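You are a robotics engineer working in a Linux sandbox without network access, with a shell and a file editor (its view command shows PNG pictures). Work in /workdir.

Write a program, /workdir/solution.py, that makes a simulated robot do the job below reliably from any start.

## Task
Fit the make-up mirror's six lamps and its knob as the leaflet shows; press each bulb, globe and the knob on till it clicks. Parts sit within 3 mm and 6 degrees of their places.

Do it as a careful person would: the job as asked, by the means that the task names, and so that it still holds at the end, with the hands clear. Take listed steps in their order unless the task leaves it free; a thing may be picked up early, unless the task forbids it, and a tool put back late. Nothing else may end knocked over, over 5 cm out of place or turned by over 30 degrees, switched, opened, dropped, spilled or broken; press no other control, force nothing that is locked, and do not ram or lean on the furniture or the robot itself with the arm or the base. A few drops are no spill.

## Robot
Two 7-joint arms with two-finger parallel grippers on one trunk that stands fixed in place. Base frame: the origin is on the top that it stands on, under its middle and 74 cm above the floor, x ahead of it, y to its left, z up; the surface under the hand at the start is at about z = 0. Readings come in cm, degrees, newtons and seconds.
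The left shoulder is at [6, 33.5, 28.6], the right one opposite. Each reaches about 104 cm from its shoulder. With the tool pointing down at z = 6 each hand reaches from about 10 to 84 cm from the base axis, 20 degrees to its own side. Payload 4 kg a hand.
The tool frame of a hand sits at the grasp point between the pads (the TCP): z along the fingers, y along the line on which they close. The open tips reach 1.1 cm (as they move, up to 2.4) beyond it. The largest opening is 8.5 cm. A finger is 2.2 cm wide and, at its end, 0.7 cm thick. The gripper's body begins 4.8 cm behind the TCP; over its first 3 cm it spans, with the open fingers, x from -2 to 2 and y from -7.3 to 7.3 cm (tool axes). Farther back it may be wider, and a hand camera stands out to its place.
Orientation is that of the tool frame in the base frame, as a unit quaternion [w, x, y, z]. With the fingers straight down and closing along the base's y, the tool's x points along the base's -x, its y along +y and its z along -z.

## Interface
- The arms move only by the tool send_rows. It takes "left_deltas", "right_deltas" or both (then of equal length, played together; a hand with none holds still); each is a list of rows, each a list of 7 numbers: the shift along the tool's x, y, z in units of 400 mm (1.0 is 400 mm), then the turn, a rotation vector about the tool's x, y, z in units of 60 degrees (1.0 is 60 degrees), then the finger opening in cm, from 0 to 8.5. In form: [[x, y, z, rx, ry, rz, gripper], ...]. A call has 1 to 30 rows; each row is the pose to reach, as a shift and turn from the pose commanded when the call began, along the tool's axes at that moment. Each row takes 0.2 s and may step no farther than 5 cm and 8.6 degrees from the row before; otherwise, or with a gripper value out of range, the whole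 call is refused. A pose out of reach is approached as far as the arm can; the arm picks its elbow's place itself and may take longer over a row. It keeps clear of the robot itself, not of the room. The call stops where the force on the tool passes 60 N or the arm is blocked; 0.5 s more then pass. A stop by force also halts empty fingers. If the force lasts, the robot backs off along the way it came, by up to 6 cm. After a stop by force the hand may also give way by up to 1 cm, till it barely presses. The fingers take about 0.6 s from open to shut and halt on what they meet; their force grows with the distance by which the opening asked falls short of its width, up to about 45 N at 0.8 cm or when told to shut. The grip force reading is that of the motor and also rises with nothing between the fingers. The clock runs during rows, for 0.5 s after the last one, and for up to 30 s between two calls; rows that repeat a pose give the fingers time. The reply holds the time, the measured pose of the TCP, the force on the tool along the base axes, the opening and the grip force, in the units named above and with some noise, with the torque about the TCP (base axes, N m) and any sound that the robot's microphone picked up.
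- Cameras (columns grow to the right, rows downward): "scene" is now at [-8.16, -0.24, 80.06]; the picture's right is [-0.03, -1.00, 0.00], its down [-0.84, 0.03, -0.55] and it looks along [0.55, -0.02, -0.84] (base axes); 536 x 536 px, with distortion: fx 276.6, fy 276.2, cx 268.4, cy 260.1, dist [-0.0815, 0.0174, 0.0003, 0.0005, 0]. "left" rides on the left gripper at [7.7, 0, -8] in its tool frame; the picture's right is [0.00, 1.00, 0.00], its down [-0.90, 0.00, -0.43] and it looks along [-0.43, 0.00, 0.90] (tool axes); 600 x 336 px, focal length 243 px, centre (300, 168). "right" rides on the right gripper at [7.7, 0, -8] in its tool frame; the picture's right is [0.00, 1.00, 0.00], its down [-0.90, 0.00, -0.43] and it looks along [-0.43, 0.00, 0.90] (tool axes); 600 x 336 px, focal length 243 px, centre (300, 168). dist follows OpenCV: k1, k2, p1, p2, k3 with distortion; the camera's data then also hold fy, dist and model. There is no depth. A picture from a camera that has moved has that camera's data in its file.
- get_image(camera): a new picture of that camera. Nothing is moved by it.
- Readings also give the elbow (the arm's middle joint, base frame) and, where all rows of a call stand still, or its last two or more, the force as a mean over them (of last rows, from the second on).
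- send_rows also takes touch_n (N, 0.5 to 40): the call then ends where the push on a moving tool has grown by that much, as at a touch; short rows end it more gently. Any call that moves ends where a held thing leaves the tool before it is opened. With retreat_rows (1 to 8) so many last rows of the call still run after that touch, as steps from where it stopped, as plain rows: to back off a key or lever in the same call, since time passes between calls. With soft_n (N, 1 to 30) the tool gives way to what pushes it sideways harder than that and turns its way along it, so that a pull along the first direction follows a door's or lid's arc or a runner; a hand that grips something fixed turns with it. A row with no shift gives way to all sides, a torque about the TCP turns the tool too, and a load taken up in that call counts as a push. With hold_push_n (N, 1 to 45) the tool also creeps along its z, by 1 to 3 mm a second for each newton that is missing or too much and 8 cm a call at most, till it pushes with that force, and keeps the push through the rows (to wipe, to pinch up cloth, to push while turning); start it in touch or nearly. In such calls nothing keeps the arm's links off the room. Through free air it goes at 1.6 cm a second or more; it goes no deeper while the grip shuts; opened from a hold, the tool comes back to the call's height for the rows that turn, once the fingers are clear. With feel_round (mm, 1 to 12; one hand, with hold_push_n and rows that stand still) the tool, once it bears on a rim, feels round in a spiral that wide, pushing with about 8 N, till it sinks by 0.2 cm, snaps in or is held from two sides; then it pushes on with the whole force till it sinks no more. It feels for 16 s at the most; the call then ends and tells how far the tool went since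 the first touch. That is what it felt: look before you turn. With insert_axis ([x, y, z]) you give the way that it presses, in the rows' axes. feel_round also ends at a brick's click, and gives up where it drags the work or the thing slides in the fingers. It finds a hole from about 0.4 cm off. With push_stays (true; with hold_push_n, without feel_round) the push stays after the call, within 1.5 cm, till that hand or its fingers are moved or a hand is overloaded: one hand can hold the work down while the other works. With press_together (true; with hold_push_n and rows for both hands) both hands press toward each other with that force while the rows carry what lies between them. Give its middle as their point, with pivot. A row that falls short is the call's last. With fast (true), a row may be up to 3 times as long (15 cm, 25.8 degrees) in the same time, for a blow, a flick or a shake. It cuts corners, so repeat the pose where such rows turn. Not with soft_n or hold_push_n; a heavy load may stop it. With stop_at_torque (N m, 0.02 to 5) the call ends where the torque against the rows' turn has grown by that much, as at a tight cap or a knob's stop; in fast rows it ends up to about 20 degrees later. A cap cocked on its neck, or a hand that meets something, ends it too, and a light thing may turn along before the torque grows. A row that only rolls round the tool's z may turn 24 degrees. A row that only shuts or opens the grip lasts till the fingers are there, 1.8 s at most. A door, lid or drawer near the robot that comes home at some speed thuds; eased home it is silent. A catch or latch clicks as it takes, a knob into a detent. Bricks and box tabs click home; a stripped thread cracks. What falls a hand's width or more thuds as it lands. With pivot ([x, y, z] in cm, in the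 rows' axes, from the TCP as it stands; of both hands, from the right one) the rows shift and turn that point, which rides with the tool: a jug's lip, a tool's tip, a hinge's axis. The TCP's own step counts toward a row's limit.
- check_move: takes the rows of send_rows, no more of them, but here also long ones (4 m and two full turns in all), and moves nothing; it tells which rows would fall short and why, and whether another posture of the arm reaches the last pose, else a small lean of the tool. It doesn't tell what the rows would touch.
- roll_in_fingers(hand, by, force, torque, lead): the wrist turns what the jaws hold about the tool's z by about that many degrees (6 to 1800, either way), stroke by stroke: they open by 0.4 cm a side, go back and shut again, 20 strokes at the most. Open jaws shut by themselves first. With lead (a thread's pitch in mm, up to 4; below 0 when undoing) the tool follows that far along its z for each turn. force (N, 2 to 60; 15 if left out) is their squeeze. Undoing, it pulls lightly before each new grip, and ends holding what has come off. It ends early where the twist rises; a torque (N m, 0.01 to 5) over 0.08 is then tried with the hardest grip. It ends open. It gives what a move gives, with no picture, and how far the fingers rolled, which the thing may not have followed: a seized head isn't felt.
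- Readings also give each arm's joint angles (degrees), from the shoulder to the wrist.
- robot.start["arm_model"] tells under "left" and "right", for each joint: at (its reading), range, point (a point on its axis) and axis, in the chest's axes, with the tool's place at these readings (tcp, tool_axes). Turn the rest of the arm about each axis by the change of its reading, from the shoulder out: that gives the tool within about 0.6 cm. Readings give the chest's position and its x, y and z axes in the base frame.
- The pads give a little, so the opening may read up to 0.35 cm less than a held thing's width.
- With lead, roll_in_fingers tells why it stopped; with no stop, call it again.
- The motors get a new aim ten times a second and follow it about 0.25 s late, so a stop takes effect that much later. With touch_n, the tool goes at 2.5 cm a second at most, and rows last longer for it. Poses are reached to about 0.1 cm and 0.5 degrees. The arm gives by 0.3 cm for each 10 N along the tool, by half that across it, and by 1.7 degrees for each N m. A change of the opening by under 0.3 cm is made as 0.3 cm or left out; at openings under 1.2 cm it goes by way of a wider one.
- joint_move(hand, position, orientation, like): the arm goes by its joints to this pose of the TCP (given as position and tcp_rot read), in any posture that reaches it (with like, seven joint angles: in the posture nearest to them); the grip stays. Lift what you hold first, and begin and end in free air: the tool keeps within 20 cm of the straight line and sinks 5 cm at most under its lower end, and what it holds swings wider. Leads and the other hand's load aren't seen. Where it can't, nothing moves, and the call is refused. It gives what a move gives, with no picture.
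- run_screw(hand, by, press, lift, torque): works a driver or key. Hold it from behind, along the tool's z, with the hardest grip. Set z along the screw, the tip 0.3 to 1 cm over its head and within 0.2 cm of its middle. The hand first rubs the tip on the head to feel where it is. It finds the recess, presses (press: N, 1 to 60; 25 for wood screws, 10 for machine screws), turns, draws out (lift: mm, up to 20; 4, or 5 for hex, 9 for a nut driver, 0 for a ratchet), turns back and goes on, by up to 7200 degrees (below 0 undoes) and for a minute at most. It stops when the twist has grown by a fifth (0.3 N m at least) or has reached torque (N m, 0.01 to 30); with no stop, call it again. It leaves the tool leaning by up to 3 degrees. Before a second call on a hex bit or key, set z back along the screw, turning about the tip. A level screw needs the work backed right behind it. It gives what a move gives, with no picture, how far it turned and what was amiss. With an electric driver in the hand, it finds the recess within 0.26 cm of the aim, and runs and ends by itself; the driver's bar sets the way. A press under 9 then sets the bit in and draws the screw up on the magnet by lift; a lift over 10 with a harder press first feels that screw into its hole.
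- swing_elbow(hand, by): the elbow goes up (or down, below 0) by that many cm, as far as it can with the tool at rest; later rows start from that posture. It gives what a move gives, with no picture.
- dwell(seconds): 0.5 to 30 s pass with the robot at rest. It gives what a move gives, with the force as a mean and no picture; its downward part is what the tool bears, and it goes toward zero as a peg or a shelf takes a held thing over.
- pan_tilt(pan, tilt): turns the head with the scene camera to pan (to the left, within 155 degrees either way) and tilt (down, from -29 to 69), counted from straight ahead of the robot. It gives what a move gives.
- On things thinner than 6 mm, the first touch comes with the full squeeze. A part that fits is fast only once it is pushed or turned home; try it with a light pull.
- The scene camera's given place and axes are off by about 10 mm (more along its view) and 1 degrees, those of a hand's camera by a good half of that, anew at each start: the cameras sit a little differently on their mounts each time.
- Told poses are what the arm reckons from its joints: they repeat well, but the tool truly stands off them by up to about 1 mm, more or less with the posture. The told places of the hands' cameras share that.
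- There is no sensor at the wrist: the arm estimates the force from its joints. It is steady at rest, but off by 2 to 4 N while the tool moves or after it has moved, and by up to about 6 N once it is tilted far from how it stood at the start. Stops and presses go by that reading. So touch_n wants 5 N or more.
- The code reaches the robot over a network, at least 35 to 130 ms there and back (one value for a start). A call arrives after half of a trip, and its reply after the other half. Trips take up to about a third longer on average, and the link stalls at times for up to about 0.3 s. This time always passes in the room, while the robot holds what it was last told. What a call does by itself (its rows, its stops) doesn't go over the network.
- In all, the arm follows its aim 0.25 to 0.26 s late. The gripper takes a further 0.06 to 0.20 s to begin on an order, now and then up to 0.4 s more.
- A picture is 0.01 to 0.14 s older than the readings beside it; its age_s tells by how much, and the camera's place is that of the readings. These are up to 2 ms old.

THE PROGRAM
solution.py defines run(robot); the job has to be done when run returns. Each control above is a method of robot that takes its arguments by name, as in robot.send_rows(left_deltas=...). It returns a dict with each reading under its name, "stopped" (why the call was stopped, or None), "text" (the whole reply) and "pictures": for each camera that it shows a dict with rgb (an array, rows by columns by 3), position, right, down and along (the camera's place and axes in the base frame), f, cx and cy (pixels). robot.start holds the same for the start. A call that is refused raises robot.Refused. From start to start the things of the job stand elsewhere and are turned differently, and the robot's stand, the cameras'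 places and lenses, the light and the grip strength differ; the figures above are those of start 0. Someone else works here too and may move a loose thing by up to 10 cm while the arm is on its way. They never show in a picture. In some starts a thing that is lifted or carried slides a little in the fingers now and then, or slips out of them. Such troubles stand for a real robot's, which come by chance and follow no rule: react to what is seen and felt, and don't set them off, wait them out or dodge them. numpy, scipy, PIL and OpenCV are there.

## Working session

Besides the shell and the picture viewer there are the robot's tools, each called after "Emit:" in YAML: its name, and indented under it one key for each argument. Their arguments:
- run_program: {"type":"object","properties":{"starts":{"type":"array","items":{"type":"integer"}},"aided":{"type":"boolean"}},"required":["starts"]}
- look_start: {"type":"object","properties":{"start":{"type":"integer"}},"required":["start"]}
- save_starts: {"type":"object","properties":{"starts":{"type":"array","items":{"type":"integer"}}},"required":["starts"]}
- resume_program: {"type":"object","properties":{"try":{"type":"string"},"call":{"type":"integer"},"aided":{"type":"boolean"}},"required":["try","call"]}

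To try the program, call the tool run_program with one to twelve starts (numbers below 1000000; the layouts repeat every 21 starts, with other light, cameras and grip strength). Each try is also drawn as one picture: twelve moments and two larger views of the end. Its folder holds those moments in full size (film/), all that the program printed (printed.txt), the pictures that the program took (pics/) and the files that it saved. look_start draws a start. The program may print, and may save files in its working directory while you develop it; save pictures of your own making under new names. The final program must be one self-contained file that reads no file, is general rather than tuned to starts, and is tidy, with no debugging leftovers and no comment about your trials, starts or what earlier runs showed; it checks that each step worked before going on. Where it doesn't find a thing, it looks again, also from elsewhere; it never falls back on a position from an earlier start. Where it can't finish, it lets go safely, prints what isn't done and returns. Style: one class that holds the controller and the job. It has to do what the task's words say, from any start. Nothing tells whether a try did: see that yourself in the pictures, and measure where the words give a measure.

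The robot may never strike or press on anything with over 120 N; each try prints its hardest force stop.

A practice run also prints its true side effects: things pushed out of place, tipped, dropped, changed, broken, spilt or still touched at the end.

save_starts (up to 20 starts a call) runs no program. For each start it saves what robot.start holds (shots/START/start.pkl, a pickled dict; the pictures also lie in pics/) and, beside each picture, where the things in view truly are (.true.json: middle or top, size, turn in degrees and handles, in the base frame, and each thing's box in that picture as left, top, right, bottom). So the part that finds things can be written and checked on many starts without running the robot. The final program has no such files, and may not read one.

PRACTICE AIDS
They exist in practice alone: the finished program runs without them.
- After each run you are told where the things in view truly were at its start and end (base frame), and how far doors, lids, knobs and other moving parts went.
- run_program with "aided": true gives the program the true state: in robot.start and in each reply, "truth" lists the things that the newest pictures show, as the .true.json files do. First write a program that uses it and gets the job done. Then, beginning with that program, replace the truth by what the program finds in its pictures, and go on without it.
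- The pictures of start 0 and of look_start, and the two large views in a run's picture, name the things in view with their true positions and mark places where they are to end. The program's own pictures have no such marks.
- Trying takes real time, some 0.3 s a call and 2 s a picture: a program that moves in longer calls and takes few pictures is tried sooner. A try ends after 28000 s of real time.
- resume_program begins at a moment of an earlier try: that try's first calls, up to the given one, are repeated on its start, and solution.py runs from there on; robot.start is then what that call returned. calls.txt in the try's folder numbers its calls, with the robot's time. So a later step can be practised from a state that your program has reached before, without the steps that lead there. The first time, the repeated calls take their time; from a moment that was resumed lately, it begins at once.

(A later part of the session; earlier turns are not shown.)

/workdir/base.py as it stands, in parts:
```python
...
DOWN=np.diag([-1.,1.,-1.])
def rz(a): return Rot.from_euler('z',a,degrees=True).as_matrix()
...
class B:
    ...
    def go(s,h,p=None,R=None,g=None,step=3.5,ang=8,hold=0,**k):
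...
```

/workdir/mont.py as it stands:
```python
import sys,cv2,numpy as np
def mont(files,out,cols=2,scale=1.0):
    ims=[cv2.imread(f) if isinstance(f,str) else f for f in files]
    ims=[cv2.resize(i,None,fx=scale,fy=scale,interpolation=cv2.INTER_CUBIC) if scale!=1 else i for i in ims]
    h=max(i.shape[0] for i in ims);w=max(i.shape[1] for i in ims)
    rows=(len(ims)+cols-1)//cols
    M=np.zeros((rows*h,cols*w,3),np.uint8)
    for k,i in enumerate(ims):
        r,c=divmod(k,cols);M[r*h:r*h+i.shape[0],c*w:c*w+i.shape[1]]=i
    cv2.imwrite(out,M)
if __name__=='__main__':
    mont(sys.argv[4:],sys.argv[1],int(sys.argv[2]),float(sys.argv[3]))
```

```bash
cd /workdir; grep '^go' runs/006_start0/printed.txt | cut -c1-220; ls runs/006_start0/pics/*.png; python3 - <<'E'
from mont import *
import glob
f=sorted(glob.glob('runs/006_start0/pics/*.png'))[3:]
mont([cv2.rotate(cv2.imread(i),cv2.ROTATE_180) for i in f[:3]],'v/a.png',1,2)
mont(f[3:11],'v/b.png',2,1.5)
mont(f[11:],'v/c.png',2,1.5)
E
```

```text
go left [42. 40. 35.] -> [41.94 40.09 35.02] rot err 0.30400996713208805 F [-0.1, -0.4, -1.4] w 8.52 0.0 q [-18.5, 7.8, -8.3, 90.2, 1.1, 82.1, 129.8] None t 2.3 []
go right [45. -5. 33.] -> [45.02 -4.99 32.99] rot err 0.3032481864972087 F [1.6, -0.3, 0.6] w 8.52 0.0 q [32.6, 23.8, -4.6, 72.1, 1.7, 84.3, 53.2] None t 5.2 []
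go right [45. -5. 33.] -> [44.97 -4.96 33.03] rot err 0.28071096310191856 F [2.7, 0.5, -0.6] w 8.52 0.0 q [44.7, 23.4, 14.6, 73.0, -5.8, 84.2, -30.9] None t 8.2 []
go right [ 29. -12.  29.] -> [ 29.02 -12.08  28.99] rot err 0.32645183309815373 F [4.8, -0.6, 0.9] w 8.52 0.1 q [34.5, 23.7, 10.9, 90.4, -17.6, 98.7, -20.9] None t 9.9 []
go right [29.  0. 29.] -> [28.95 -0.   28.94] rot err 0.45519400093433343 F [2.9, -1.4, 1.0] w 8.52 0.1 q [44.4, 32.7, 9.4, 75.7, -24.7, 101.7, -33.7] None t 11.3 []
go right [29. 10. 29.] -> [29.04 10.01 28.97] rot err 0.42553523559223977 F [3.3, -1.9, 0.1] w 8.52 0.1 q [49.8, 41.9, 7.5, 58.3, -29.1, 105.3, -44.8] None t 12.7 []
go right [45. -5. 25.] -> [45.1  -5.04 24.96] rot err 0.5614185577261895 F [1.2, -0.1, 0.9] w 8.52 0.2 q [45.3, 26.3, 15.7, 83.7, -7.7, 71.2, -28.5] None t 14.7 []
go right [54.13  0.    7.58] -> [54.19 -0.09  7.6 ] rot err 0.5954737084173863 F [1.2, -0.8, 0.6] w 8.52 0.0 q [42.1, 49.9, 14.7, 74.1, -12.8, 57.5, -25.8] None t 16.6 []
go right [56.66  0.    8.35] -> [56.21  0.05  8.26] rot err 6.293062315164248 F [1.7, -0.5, 1.2] w 8.52 0.2 q [26.7, 81.1, -2.1, 8.4, -11.9, 115.8, -30.0] None t 18.5 []
go right [ 50.13 -11.     8.58] -> [ 50.16 -10.96   8.52] rot err 0.362395811872478 F [0.9, 0.8, 0.6] w 8.52 0.1 q [29.6, 39.4, 5.2, 94.1, -4.6, 47.0, -22.4] None t 21.6 []
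go right [ 53.98 -11.     9.99] -> [ 53.97 -11.03   9.98] rot err 0.3711668294911717 F [2.5, -0.4, 1.1] w 8.52 0.1 q [17.4, 73.9, -1.8, 28.1, -11.3, 115.6, -20.0] None t 23.5 []
go right [ 50. -30.  25.] -> [ 50.11 -29.99  25.16] rot err 0.36245054567268936 F [2.3, 3.0, -1.4] w 8.52 0.1 q [-12.4, 22.8, -23.1, 90.5, 9.4, 68.5, 77.7] None t 26.7 []
go right [ 51.1  -34.87   7.08] -> [ 50.95 -34.89   7.06] rot err 0.518581645905979 F [1.2, 0.0, 1.0] w 8.52 0.0 q [-14.4, 38.4, -17.7, 103.4, 16.6, 41.1, 77.2] None t 29.2 []
go right [ 51.1  -31.02   8.49] -> [ 51.07 -31.12   8.45] rot err 0.3315669499541852 F [1.9, 0.2, -1.9] w 8.52 0.1 q [28.3, 47.3, 3.9, 95.4, 37.8, 62.6, 39.6] None t 31.8 []
go right [ 51.8  -47.49  10.48] -> [ 51.77 -47.42  10.36] rot err 0.42083137172144036 F [1.6, 1.4, 1.9] w 8.52 0.1 q [-29.4, 37.8, -17.9, 95.9, 14.0, 48.6, 95.6] None t 34.3 []
go right [ 50. -40.  25.] -> [ 49.98 -39.95  25.05] rot err 0.16206876620217514 F [1.2, 0.5, 0.4] w 8.52 0.1 q [-7.6, 21.4, 2.1, 90.5, -0.8, 68.1, 9.8] None t 37.3 []
go right [ 53.19 -44.5    9.45] -> [ 53.29 -44.61   9.48] rot err 0.13844595461085338 F [3.1, -0.4, 0.6] w 8.52 0.1 q [-8.1, 72.7, 5.8, 35.2, 3.5, 116.3, 12.3] None t 39.1 []
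go right [ 45. -40.  30.] -> [ 45.01 -39.91  29.97] rot err 0.2292343113031932 F [1.8, 0.2, 0.5] w 8.52 0.0 q [-25.7, 14.0, -19.8, 92.7, 4.9, 74.0, 95.3] None t 42.4 []
go left [50. 25. 25.] -> [49.94 24.97 24.99] rot err 0.3990218585024336 F [-0.6, -0.6, -1.1] w 8.52 0.1 q [10.9, 21.7, 1.1, 90.1, -0.5, 68.4, 0.6] None t 45.9 []
go left [53.83 25.5   5.01] -> [53.85 25.51  5.  ] rot err 0.16206876620217514 F [0.7, -0.1, -2.2] w 8.52 0.1 q [10.8, 41.8, 3.1, 97.8, -3.0, 40.5, -6.3] None t 47.7 []
go left [56.66 25.5   6.75] -> [56.72 25.5   6.72] rot err 0.30549746570717445 F [-1.8, 0.1, -1.6] w 8.52 0.1 q [6.6, 69.7, 1.9, 40.9, -5.2, 104.3, -5.0] None t 49.6 []
go left [59.13 22.2   4.41] -> [59.16 22.23  4.4 ] rot err 0.11459996180002292 F [0.8, -0.5, -0.9] w 8.52 0.1 q [13.2, 47.9, 3.2, 85.2, -3.2, 47.0, -8.9] None t 52.0 []
go left [61.96 22.2   6.15] -> [61.6  22.22  6.08] rot err 2.592355291658924 F [-0.8, -0.4, -0.7] w 8.52 0.1 q [7.8, 81.8, -6.0, 12.8, 0.5, 117.4, -10.3] None t 54.0 []
go left [50. 25. 25.] -> [49.99 24.99 25.  ] rot err 0.3711387552119906 F [-0.7, 0.0, 0.9] w 8.52 0.1 q [-9.7, 24.4, -29.3, 89.7, 12.7, 68.9, 68.1] None t 57.1 []
go left [56.7  22.67  4.91] -> [56.6  22.65  4.95] rot err 0.5730817655101851 F [-0.9, 0.0, -1.1] w 8.52 0.0 q [-1.9, 47.4, -22.1, 90.1, 21.7, 46.9, 61.1] None t 59.8 []
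go left [36.5  24.17  4.91] -> [36.54 24.2   4.94] rot err 0.3032481864972087 F [-0.9, -1.3, 0.1] w 8.52 0.2 q [1.9, 31.1, -18.8, 129.2, 25.3, 23.2, 48.6] None t 62.4 []
runs/006_start0/pics/000_left.png
runs/006_start0/pics/000_right.png
runs/006_start0/pics/000_scene.png
runs/006_start0/pics/006_right.png
runs/006_start0/pics/009_right.png
runs/006_start0/pics/011_right.png
runs/006_start0/pics/015_right.png
runs/006_start0/pics/017_right.png
runs/006_start0/pics/020_right.png
runs/006_start0/pics/022_right.png
runs/006_start0/pics/026_right.png
runs/006_start0/pics/029_right.png
runs/006_start0/pics/031_right.png
runs/006_start0/pics/035_right.png
runs/006_start0/pics/041_left.png
runs/006_start0/pics/043_left.png
runs/006_start0/pics/045_left.png
runs/006_start0/pics/048_left.png
runs/006_start0/pics/052_left.png
runs/006_start0/pics/054_left.png
```

View /workdir/v/a.png

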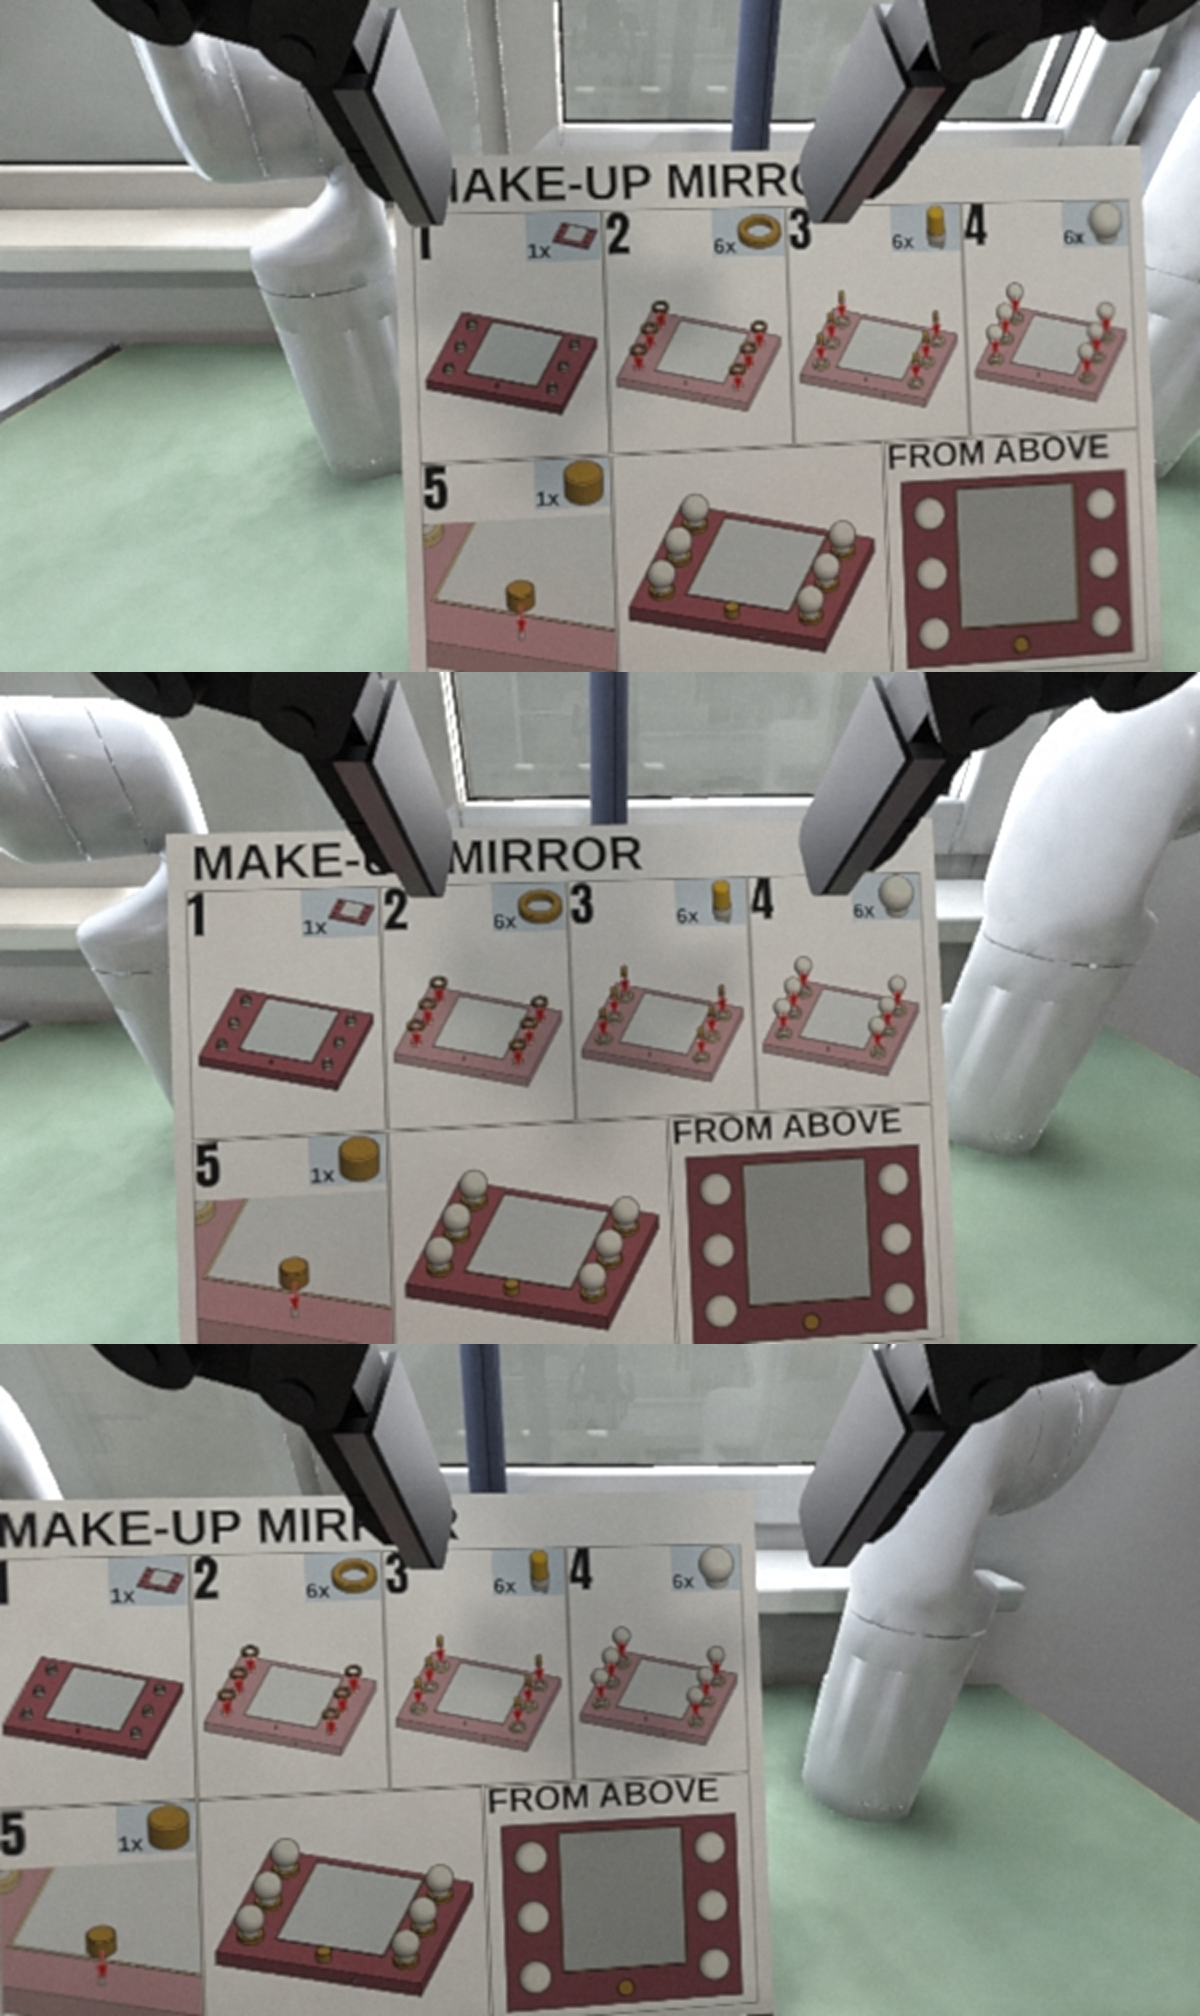

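View /workdir/v/b.png

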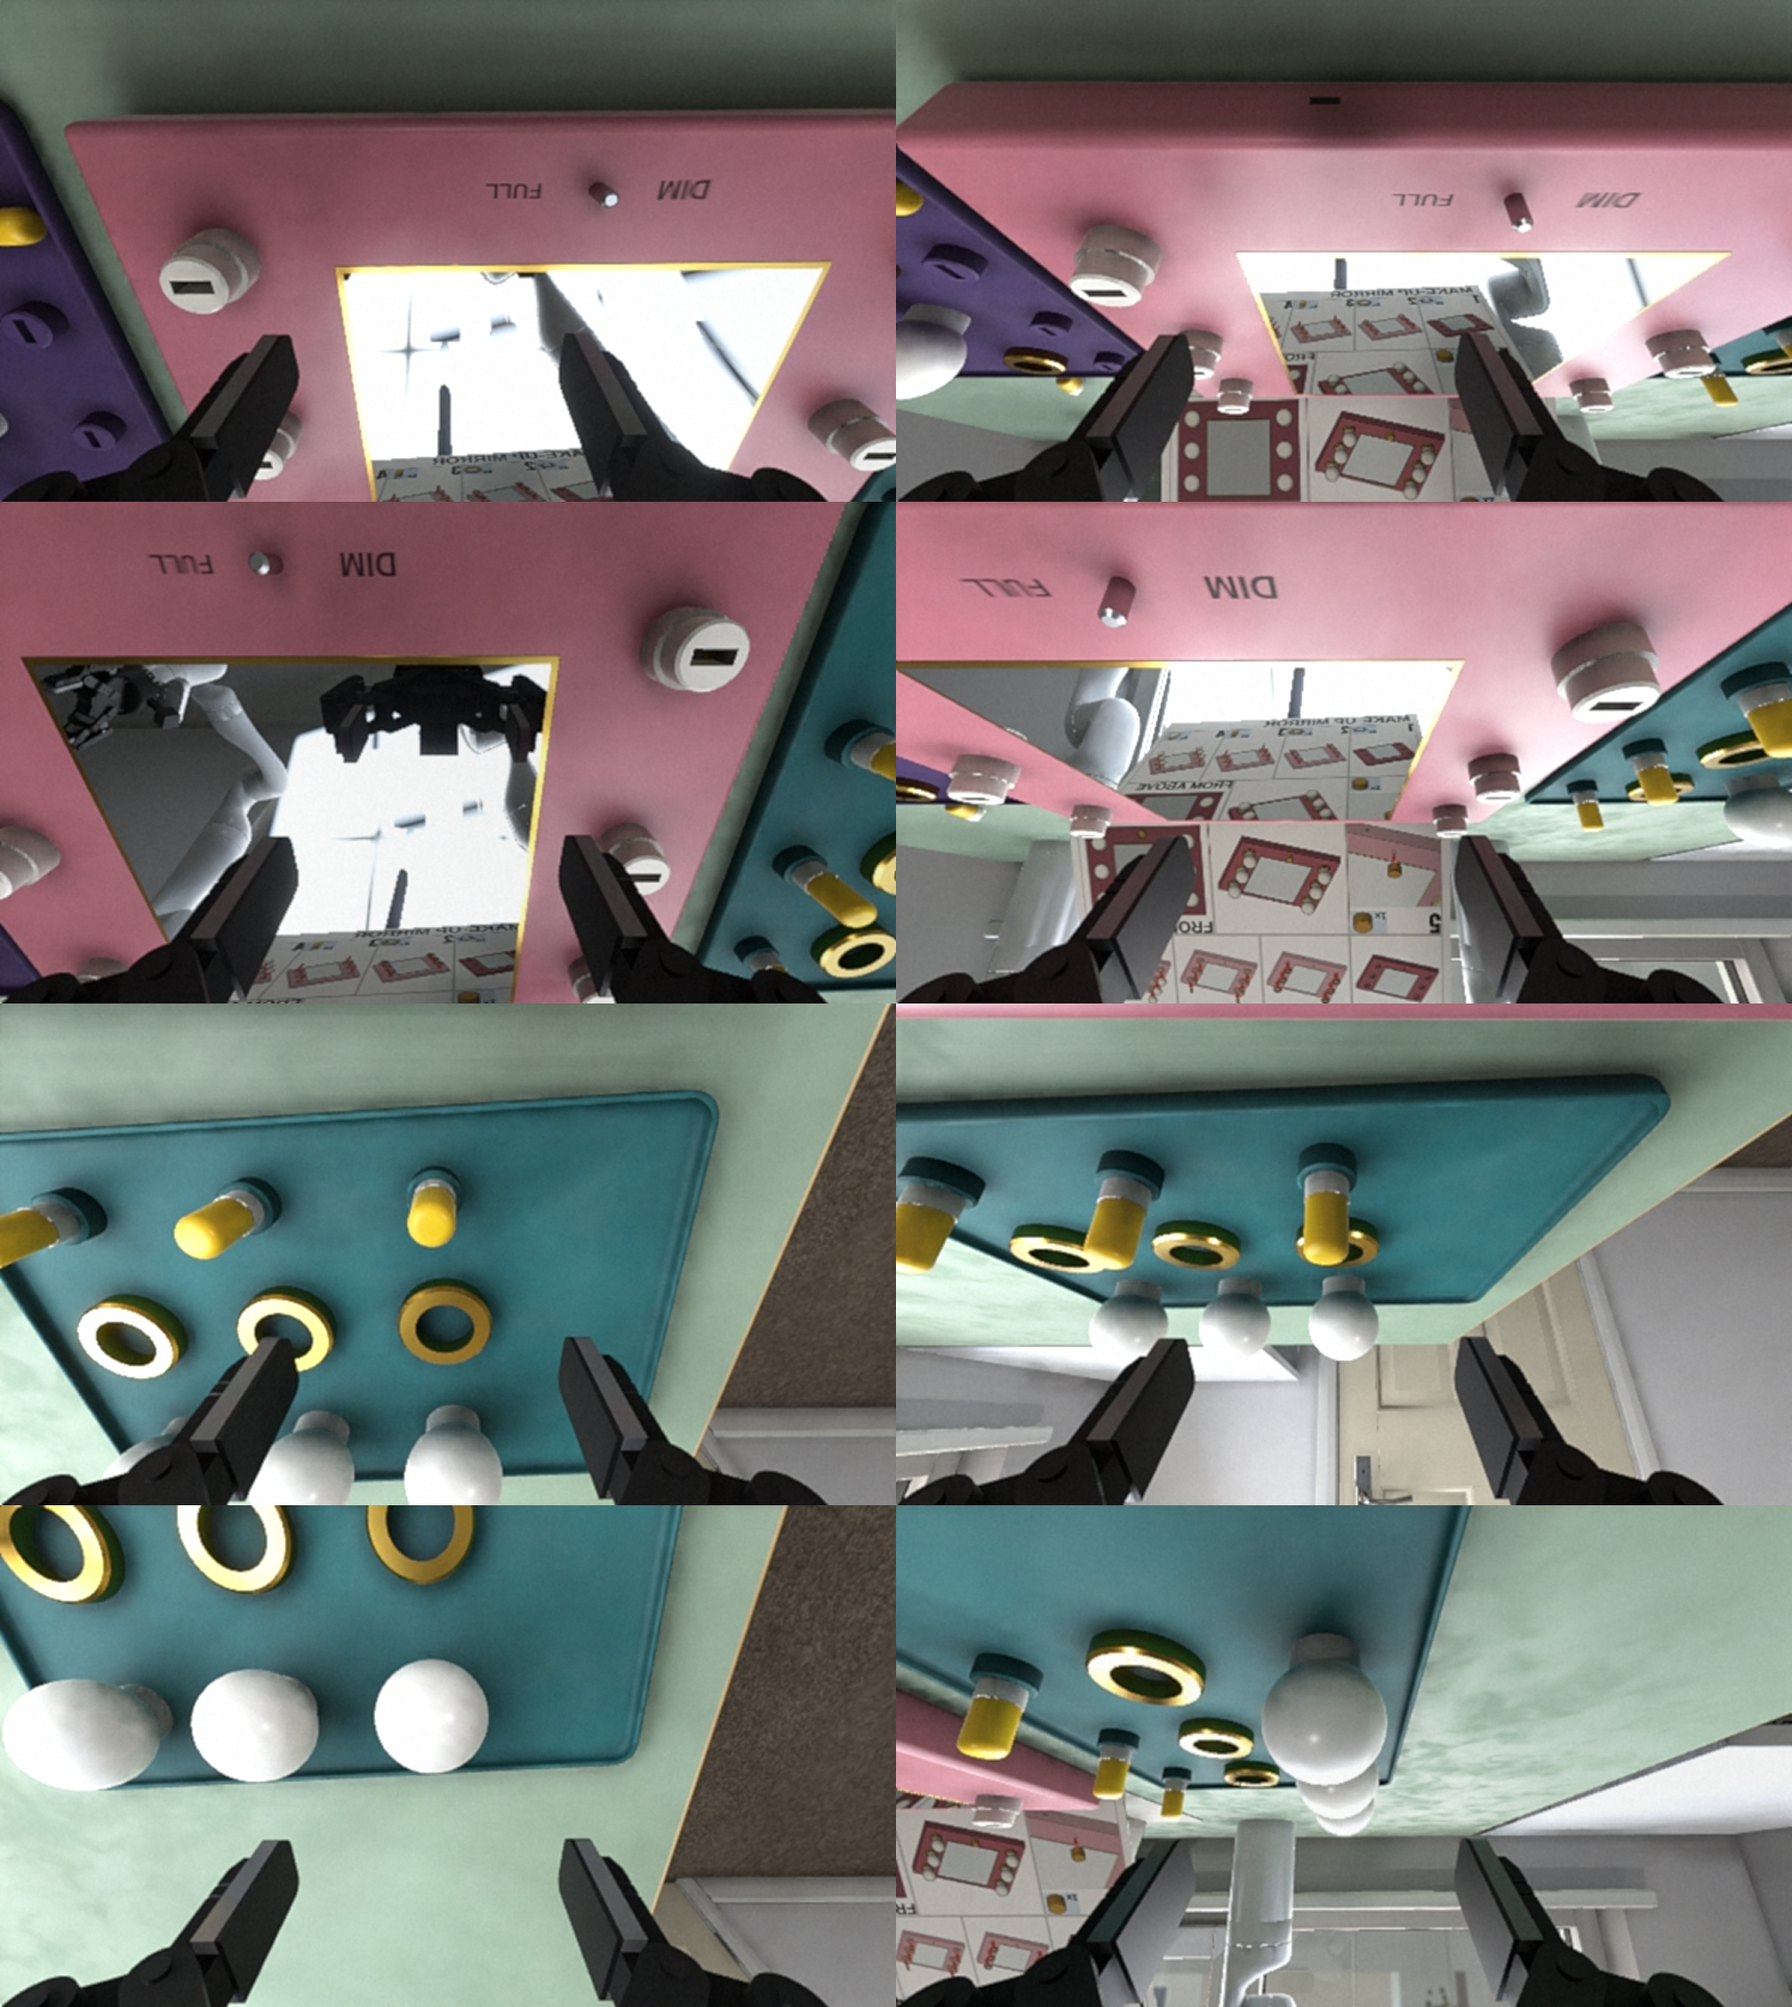

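View /workdir/v/c.png

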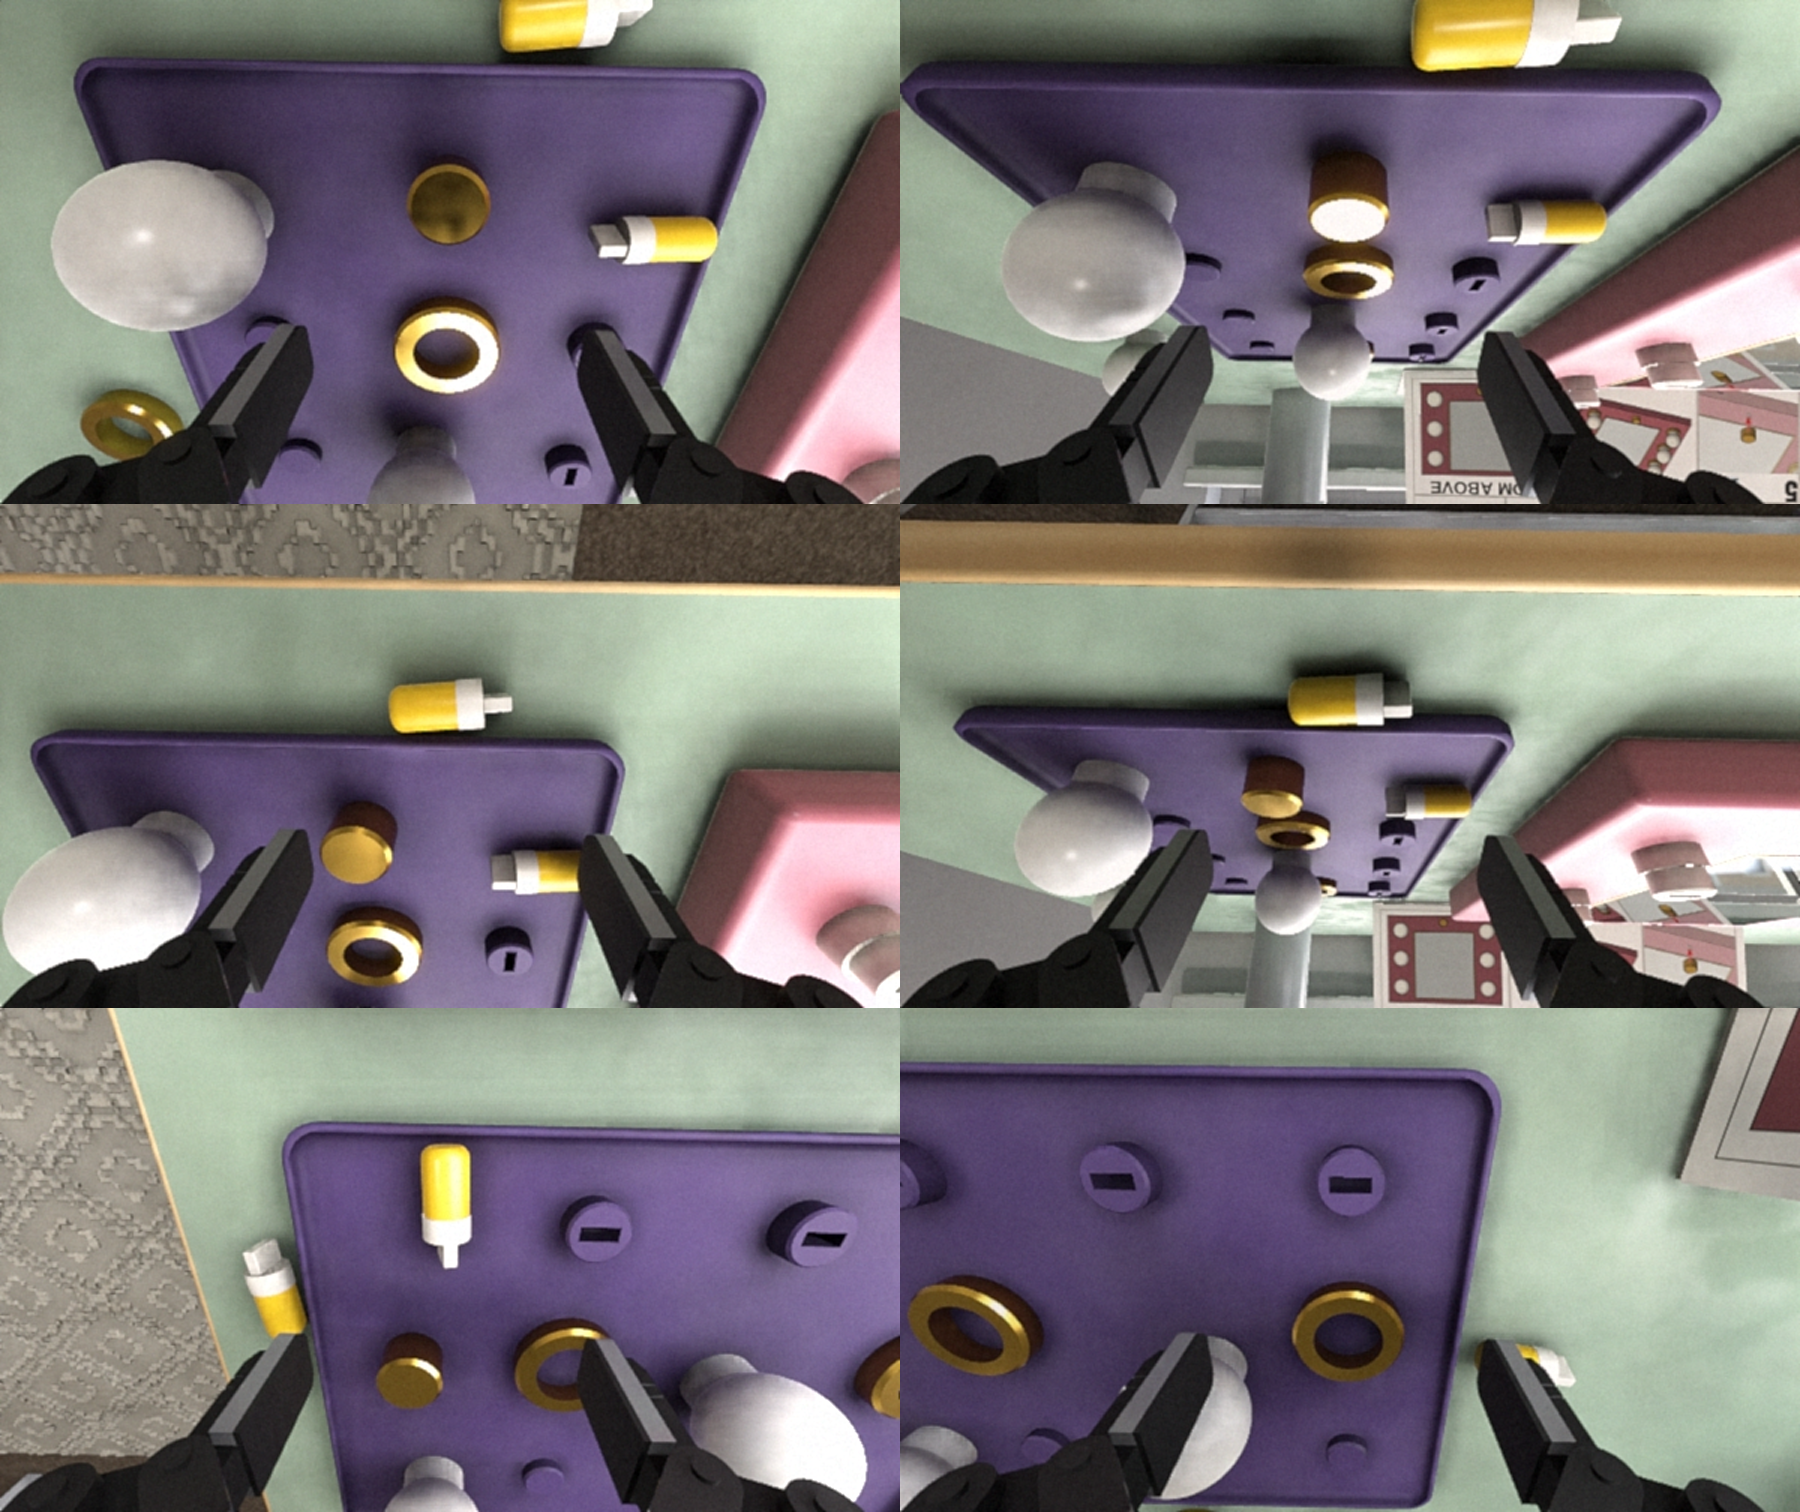

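```bash
cd /workdir; cat base.py > solution.py; cat >> solution.py <<'E'
def run(robot):
    b=B(robot)
    seen={}
    def pic(c):
        r=robot.get_image(camera=c)
        for t in r['truth']: seen[(t['name'],tuple(t['centre']))]=t
    robot.pan_tilt(pan=0,tilt=-20); pic('scene')
    b.go('left',[40,55,15],rz(90)@DOWN); pic('left')
    # calibration views
    for yaw in (0,-90,-180,-270):
        for z in (22,10):
            R=rz(yaw)@DOWN
            p=np.array([46,0,z])+R@np.array([1.,0,0])*(z*0.3-3)
            if yaw==-90 and z==22: pass
            b.go('right',p,R); pic('right')
        b.go('right',[46,0,22])
    b.go('right',[46,0,22],rz(-180)@DOWN)
    b.go('right',[46,-20,22],rz(-90)@DOWN); pic('right')
    for g in (8.5,6.5,4.4,1.6,0):
        b.go('left',[50,52,5],g=g,hold=3)
        b.go('left',[50,52,0],step=0.2,touch_n=6)
        r=robot.dwell(seconds=0.6); print(g,r['left_position'],r['left_wrist_force'],r['left_gripper_width']); b.last=r
        pic('left')
    print(b.last['text'])
    b.go('left',[50,52,15])
    for k,t in seen.items():
        if k[0] not in ('lamp collar','opal globe','plug-in bulb'): print(t)
E
```

```text
(no output)
```

Emit:
run_program:
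  starts: [0]
  aided: true

```text
start 0: the program ran to its end; ended at 71 s after 48 calls; force stops 0; side effects: none; picture: runs/007_start0/film.png
truly, at the start (base frame, cm): lamp collar middle [36.4, -37.9, 1.0], turned 93.0 degrees; lamp collar middle [43.9, -37.5, 1.0], turned 93.0 degrees; lamp collar middle [51.4, -37.1, 1.0], turned 93.0 degrees; lamp collar middle [36.5, 25.5, 1.0], turned 90.0 degrees; lamp collar middle [45.4, 41.3, 0.5], turned -136.0 degrees; lamp collar middle [51.5, 25.5, 1.0], turned 90.0 degrees; plug-in bulb middle [36.1, -31.7, 2.6], turned -177.0 degrees; opal globe middle [36.8, -45.3, 3.2], turned 93.0 degrees; plug-in bulb middle [43.6, -31.3, 2.6], turned -177.0 degrees; opal globe middle [44.3, -44.9, 3.2], turned 93.0 degrees; plug-in bulb middle [51.1, -30.9, 2.6], turned -177.0 degrees; opal globe middle [51.8, -44.5, 3.2], turned 93.0 degrees; plug-in bulb middle [29.1, 27.0, 0.8], turned 75.0 degrees; opal globe middle [37.2, 42.5, 2.7], turned -60.0 degrees; plug-in bulb middle [56.7, 18.5, 1.3], turned -172.0 degrees; opal globe middle [44.6, 26.5, 3.2], turned -81.0 degrees
truly, at the end (base frame, cm): lamp collar middle [36.4, -37.9, 1.0], turned 93.0 degrees; lamp collar middle [43.9, -37.5, 1.0], turned 93.0 degrees; lamp collar middle [51.4, -37.1, 1.0], turned 93.0 degrees; lamp collar middle [45.4, 41.3, 0.5], turned -136.0 degrees; plug-in bulb middle [36.1, -31.7, 2.6], turned -177.0 degrees; opal globe middle [36.8, -45.3, 3.2], turned 93.0 degrees; plug-in bulb middle [43.6, -31.3, 2.6], turned -177.0 degrees; opal globe middle [44.3, -44.9, 3.2], turned 93.0 degrees; plug-in bulb middle [51.1, -30.9, 2.6], turned -177.0 degrees; opal globe middle [51.8, -44.5, 3.2], turned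 93.0 degrees; mirror frame middle [47.0, -6.0, 2.6], turned 90.0 degrees; teal tray middle [46.9, -38.4, 0.8], turned 93.0 degrees; mirror leaflet middle [17.3, -2.3, 13.3], turned 94.0 degrees
.8, 114.3] None t 58.4 []
go left [50. 52.  0.] -> [49.96 52.01  2.42] rot err 0.0 F [-1.1, -0.3, 0.8] w 1.56 0.0 q [-23.3, 44.2, 0.4, 99.5, -0.5, 36.3, 114.1] stopped in row 16 (left hand): the force on the tool changed by as much as was asked; the commanded pose now lies on the row's line, as far along as the tool got t 62.1 []
1.6 [49.97, 52.01, 2.42] [-0.9, -0.2, 0.5] 1.56
go left [50. 52.  5.] -> [49.99 51.98  4.97] rot err 0.0 F [-0.5, -0.2, -1.5] w 0.0 36.0 q [-23.3, 41.5, 0.2, 98.8, -0.2, 39.8, 113.8] None t 64.6 []
go left [50. 52.  0.] -> [50.02 52.02  2.38] rot err 0.0 F [0.3, -2.0, 0.1] w 0.0 36.1 q [-23.5, 44.3, 0.0, 99.4, 0.1, 36.4, 113.6] stopped in row 16 (left hand): the force on the tool changed by as much as was asked; the commanded pose now lies on the row's line, as far along as the tool got t 68.4 []
0 [50.02, 52.02, 2.38] [0.5, -1.8, -0.5] 0.0
t: 69.6
left_position: [50.02, 52.02, 2.38]
left_tcp_rot: [-0.001, -0.707, 0.708, 0.001]
left_wrist_force: [0.5, -1.8, -0.5]
left_mean force: [0.42, -1.9, -0.41]
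left_torque: [0.16, 0.12, -0.08]
left_gripper_width: 0.0
left_gripper_force: 36.0
left_joint angles: [-23.5, 44.3, 0.0, 99.4, 0.1, 36.3, 113.6]
left_elbow: [32.71, 45.2, 58.71]
right_position: [45.95, -19.99, 21.98]
right_tcp_rot: [0.001, 0.708, 0.707, 0.002]
right_wrist_force: [1.9, 2.6, 1.9]
right_mean force: [1.84, 2.58, 1.96]
right_torque: [-0.38, 0.29, 0.18]
right_gripper_width: 8.52
right_gripper_force: 0.1
right_joint angles: [22.9, 19.8, 6.9, 99.3, -2.7, 60.7, 74.8]
right_elbow: [19.4, -27.9, 68.1]
chest position: [-0.0, 0.02, 28.57]
chest axes: [[1.0, 0.0, 0.0], [0.0, 1.0, 0.0], [0.0, 0.0, 1.0]]
head pan, tilt: [0.0, -19.9]
go left [50. 52. 15.] -> [49.96 51.95 15.  ] rot err 0.16197865027123343 F [1.4, 1.1, -1.4] w 0.0 36.3 q [-24.3, 32.1, -1.2, 93.5, 0.8, 54.4, 112.9] None t 71.1 []
{'name': 'dimmer knob', 'centre': [58.0, 25.5, 1.4], 'size': [2.6, 2.6, 1.8], 'yaw': 90.0, 'tilt': 0, 'foot_top_z': [0.5, 2.3]}
{'name': 'mirror frame', 'centre': [47.0, -6.0, 2.6], 'size': [36.0, 28.0, 5.2], 'yaw': 90.0, 'tilt': 0, 'foot_top_z': [0.0, 5.2]}
{'name': 'purple tray', 'centre': [47.0, 26.5, 0.8], 'size': [21.0, 30.0, 1.5], 'yaw': 90.0, 'tilt': 0, 'foot_top_z': [0.0, 1.5]}
{'name': 'teal tray', 'centre': [46.9, -38.4, 0.8], 'size': [21.0, 30.0, 1.5], 'yaw': 93.0, 'tilt': 0, 'foot_top_z': [0.0, 1.5]}
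{'name': 'mirror leaflet', 'centre': [17.3, -2.3, 13.3], 'size': [42.0, 19.3, 26.5], 'yaw': 94.0, 'tilt': 0, 'foot_top_z': [0.0, 26.5]}
```

```bash
cd /workdir; grep -E '^[0-9]|^go right' runs/007_start0/printed.txt | cut -c1-200; python3 - <<'E'
from mont import *
import glob
f=sorted(glob.glob('runs/007_start0/pics/*right.png'))[1:]
f2=sorted(glob.glob('runs/007_start0/pics/*left.png'))[2:]
mont(f+f2[1:4],'v/a.png',3,1)
E
```

```text
go right [42.4  0.  22. ] -> [42.38  0.04 21.98] rot err 0.19849282405472804 F [1.7, 0.9, 1.4] w 8.52 0.1 q [29.9, 30.5, -19.6, 83.9, 10.7, 67.5, 128.8] None t 7.7 []
go right [46.  0. 10.] -> [46.1  -0.01 10.06] rot err 0.19849282405472804 F [1.6, 1.4, 1.4] w 8.52 0.1 q [29.6, 41.9, -16.3, 87.5, 13.6, 52.6, 129.7] None t 9.1 []
go right [46.  0. 22.] -> [45.86 -0.05 22.01] rot err 0.3241373703359118 F [2.5, 0.6, -0.8] w 8.52 0.0 q [28.0, 33.7, -19.4, 78.4, 11.4, 69.7, 131.6] None t 10.5 []
go right [46.   3.6 22. ] -> [46.01  3.65 21.95] rot err 0.41325679161205836 F [0.5, -0.9, 0.8] w 8.52 0.0 q [43.8, 35.6, 2.5, 72.7, -1.4, 71.9, 49.0] None t 13.4 []
go right [46.  0. 10.] -> [46.02  0.03 10.06] rot err 0.36245054567269724 F [3.0, -0.4, 0.6] w 8.52 0.1 q [41.0, 40.4, 2.9, 88.3, -2.8, 51.4, 53.0] None t 14.8 []
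go right [46.  0. 22.] -> [45.97 -0.01 22.  ] rot err 0.0 F [1.1, 0.3, -0.1] w 8.52 0.0 q [40.6, 32.1, 2.3, 78.8, -1.6, 69.0, 51.9] None t 16.3 []
go right [49.6  0.  22. ] -> [49.6   0.02 22.01] rot err 0.28071096310192717 F [1.8, 0.9, 0.1] w 8.52 0.0 q [50.3, 36.9, 24.4, 72.8, -15.0, 73.2, -26.0] None t 19.3 []
go right [46.  0. 10.] -> [45.95 -0.08  9.98] rot err 0.11459996180001591 F [2.3, -0.2, 0.5] w 8.52 0.2 q [53.1, 41.5, 22.9, 89.1, -18.8, 53.2, -24.0] None t 20.7 []
go right [46.  0. 22.] -> [46.03  0.03 22.01] rot err 0.11459990450012321 F [1.2, 0.3, 1.2] w 8.52 0.1 q [54.0, 33.3, 24.8, 79.2, -14.2, 70.5, -28.0] None t 22.3 []
go right [46.  -3.6 22. ] -> [46.02 -3.63 21.94] rot err 0.30324818649722235 F [1.3, 1.8, 1.3] w 8.52 0.0 q [64.4, 34.9, 47.6, 84.5, -26.2, 72.3, -104.0] None t 25.2 []
go right [46.  0. 10.] -> [46.03  0.08 10.01] rot err 0.2562916659686101 F [2.4, 1.6, 0.1] w 8.52 0.0 q [64.1, 46.1, 42.8, 88.9, -34.5, 59.2, -101.9] None t 26.6 []
go right [46.  0. 22.] -> [45.93 -0.05 22.05] rot err 0.11461698367448937 F [1.7, 0.1, 0.9] w 8.52 0.0 q [65.7, 37.3, 46.7, 79.9, -27.2, 74.3, -107.6] None t 28.1 []
go right [46.  0. 22.] -> [46.04 -0.03 22.02] rot err 0.28071096310192145 F [1.0, 0.5, 1.7] w 8.52 0.0 q [53.4, 33.3, 24.2, 79.1, -13.9, 70.6, -28.0] None t 31.0 []
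go right [ 46. -20.  22.] -> [ 45.96 -19.99  21.98] rot err 0.3711387552119906 F [2.2, 1.4, -0.2] w 8.52 0.0 q [22.9, 19.8, 6.8, 99.2, -2.8, 60.8, 74.8] None t 34.0 []
8.5 [50.03, 51.99, 1.06] [-0.2, 0.9, -1.0] 8.52
6.5 [50.04, 52.03, 1.75] [0.7, -1.1, -0.4] 6.52
4.4 [50.08, 52.02, 2.17] [0.1, -0.3, -0.9] 4.36
1.6 [49.97, 52.01, 2.42] [-0.9, -0.2, 0.5] 1.56
0 [50.02, 52.02, 2.38] [0.5, -1.8, -0.5] 0.0
```

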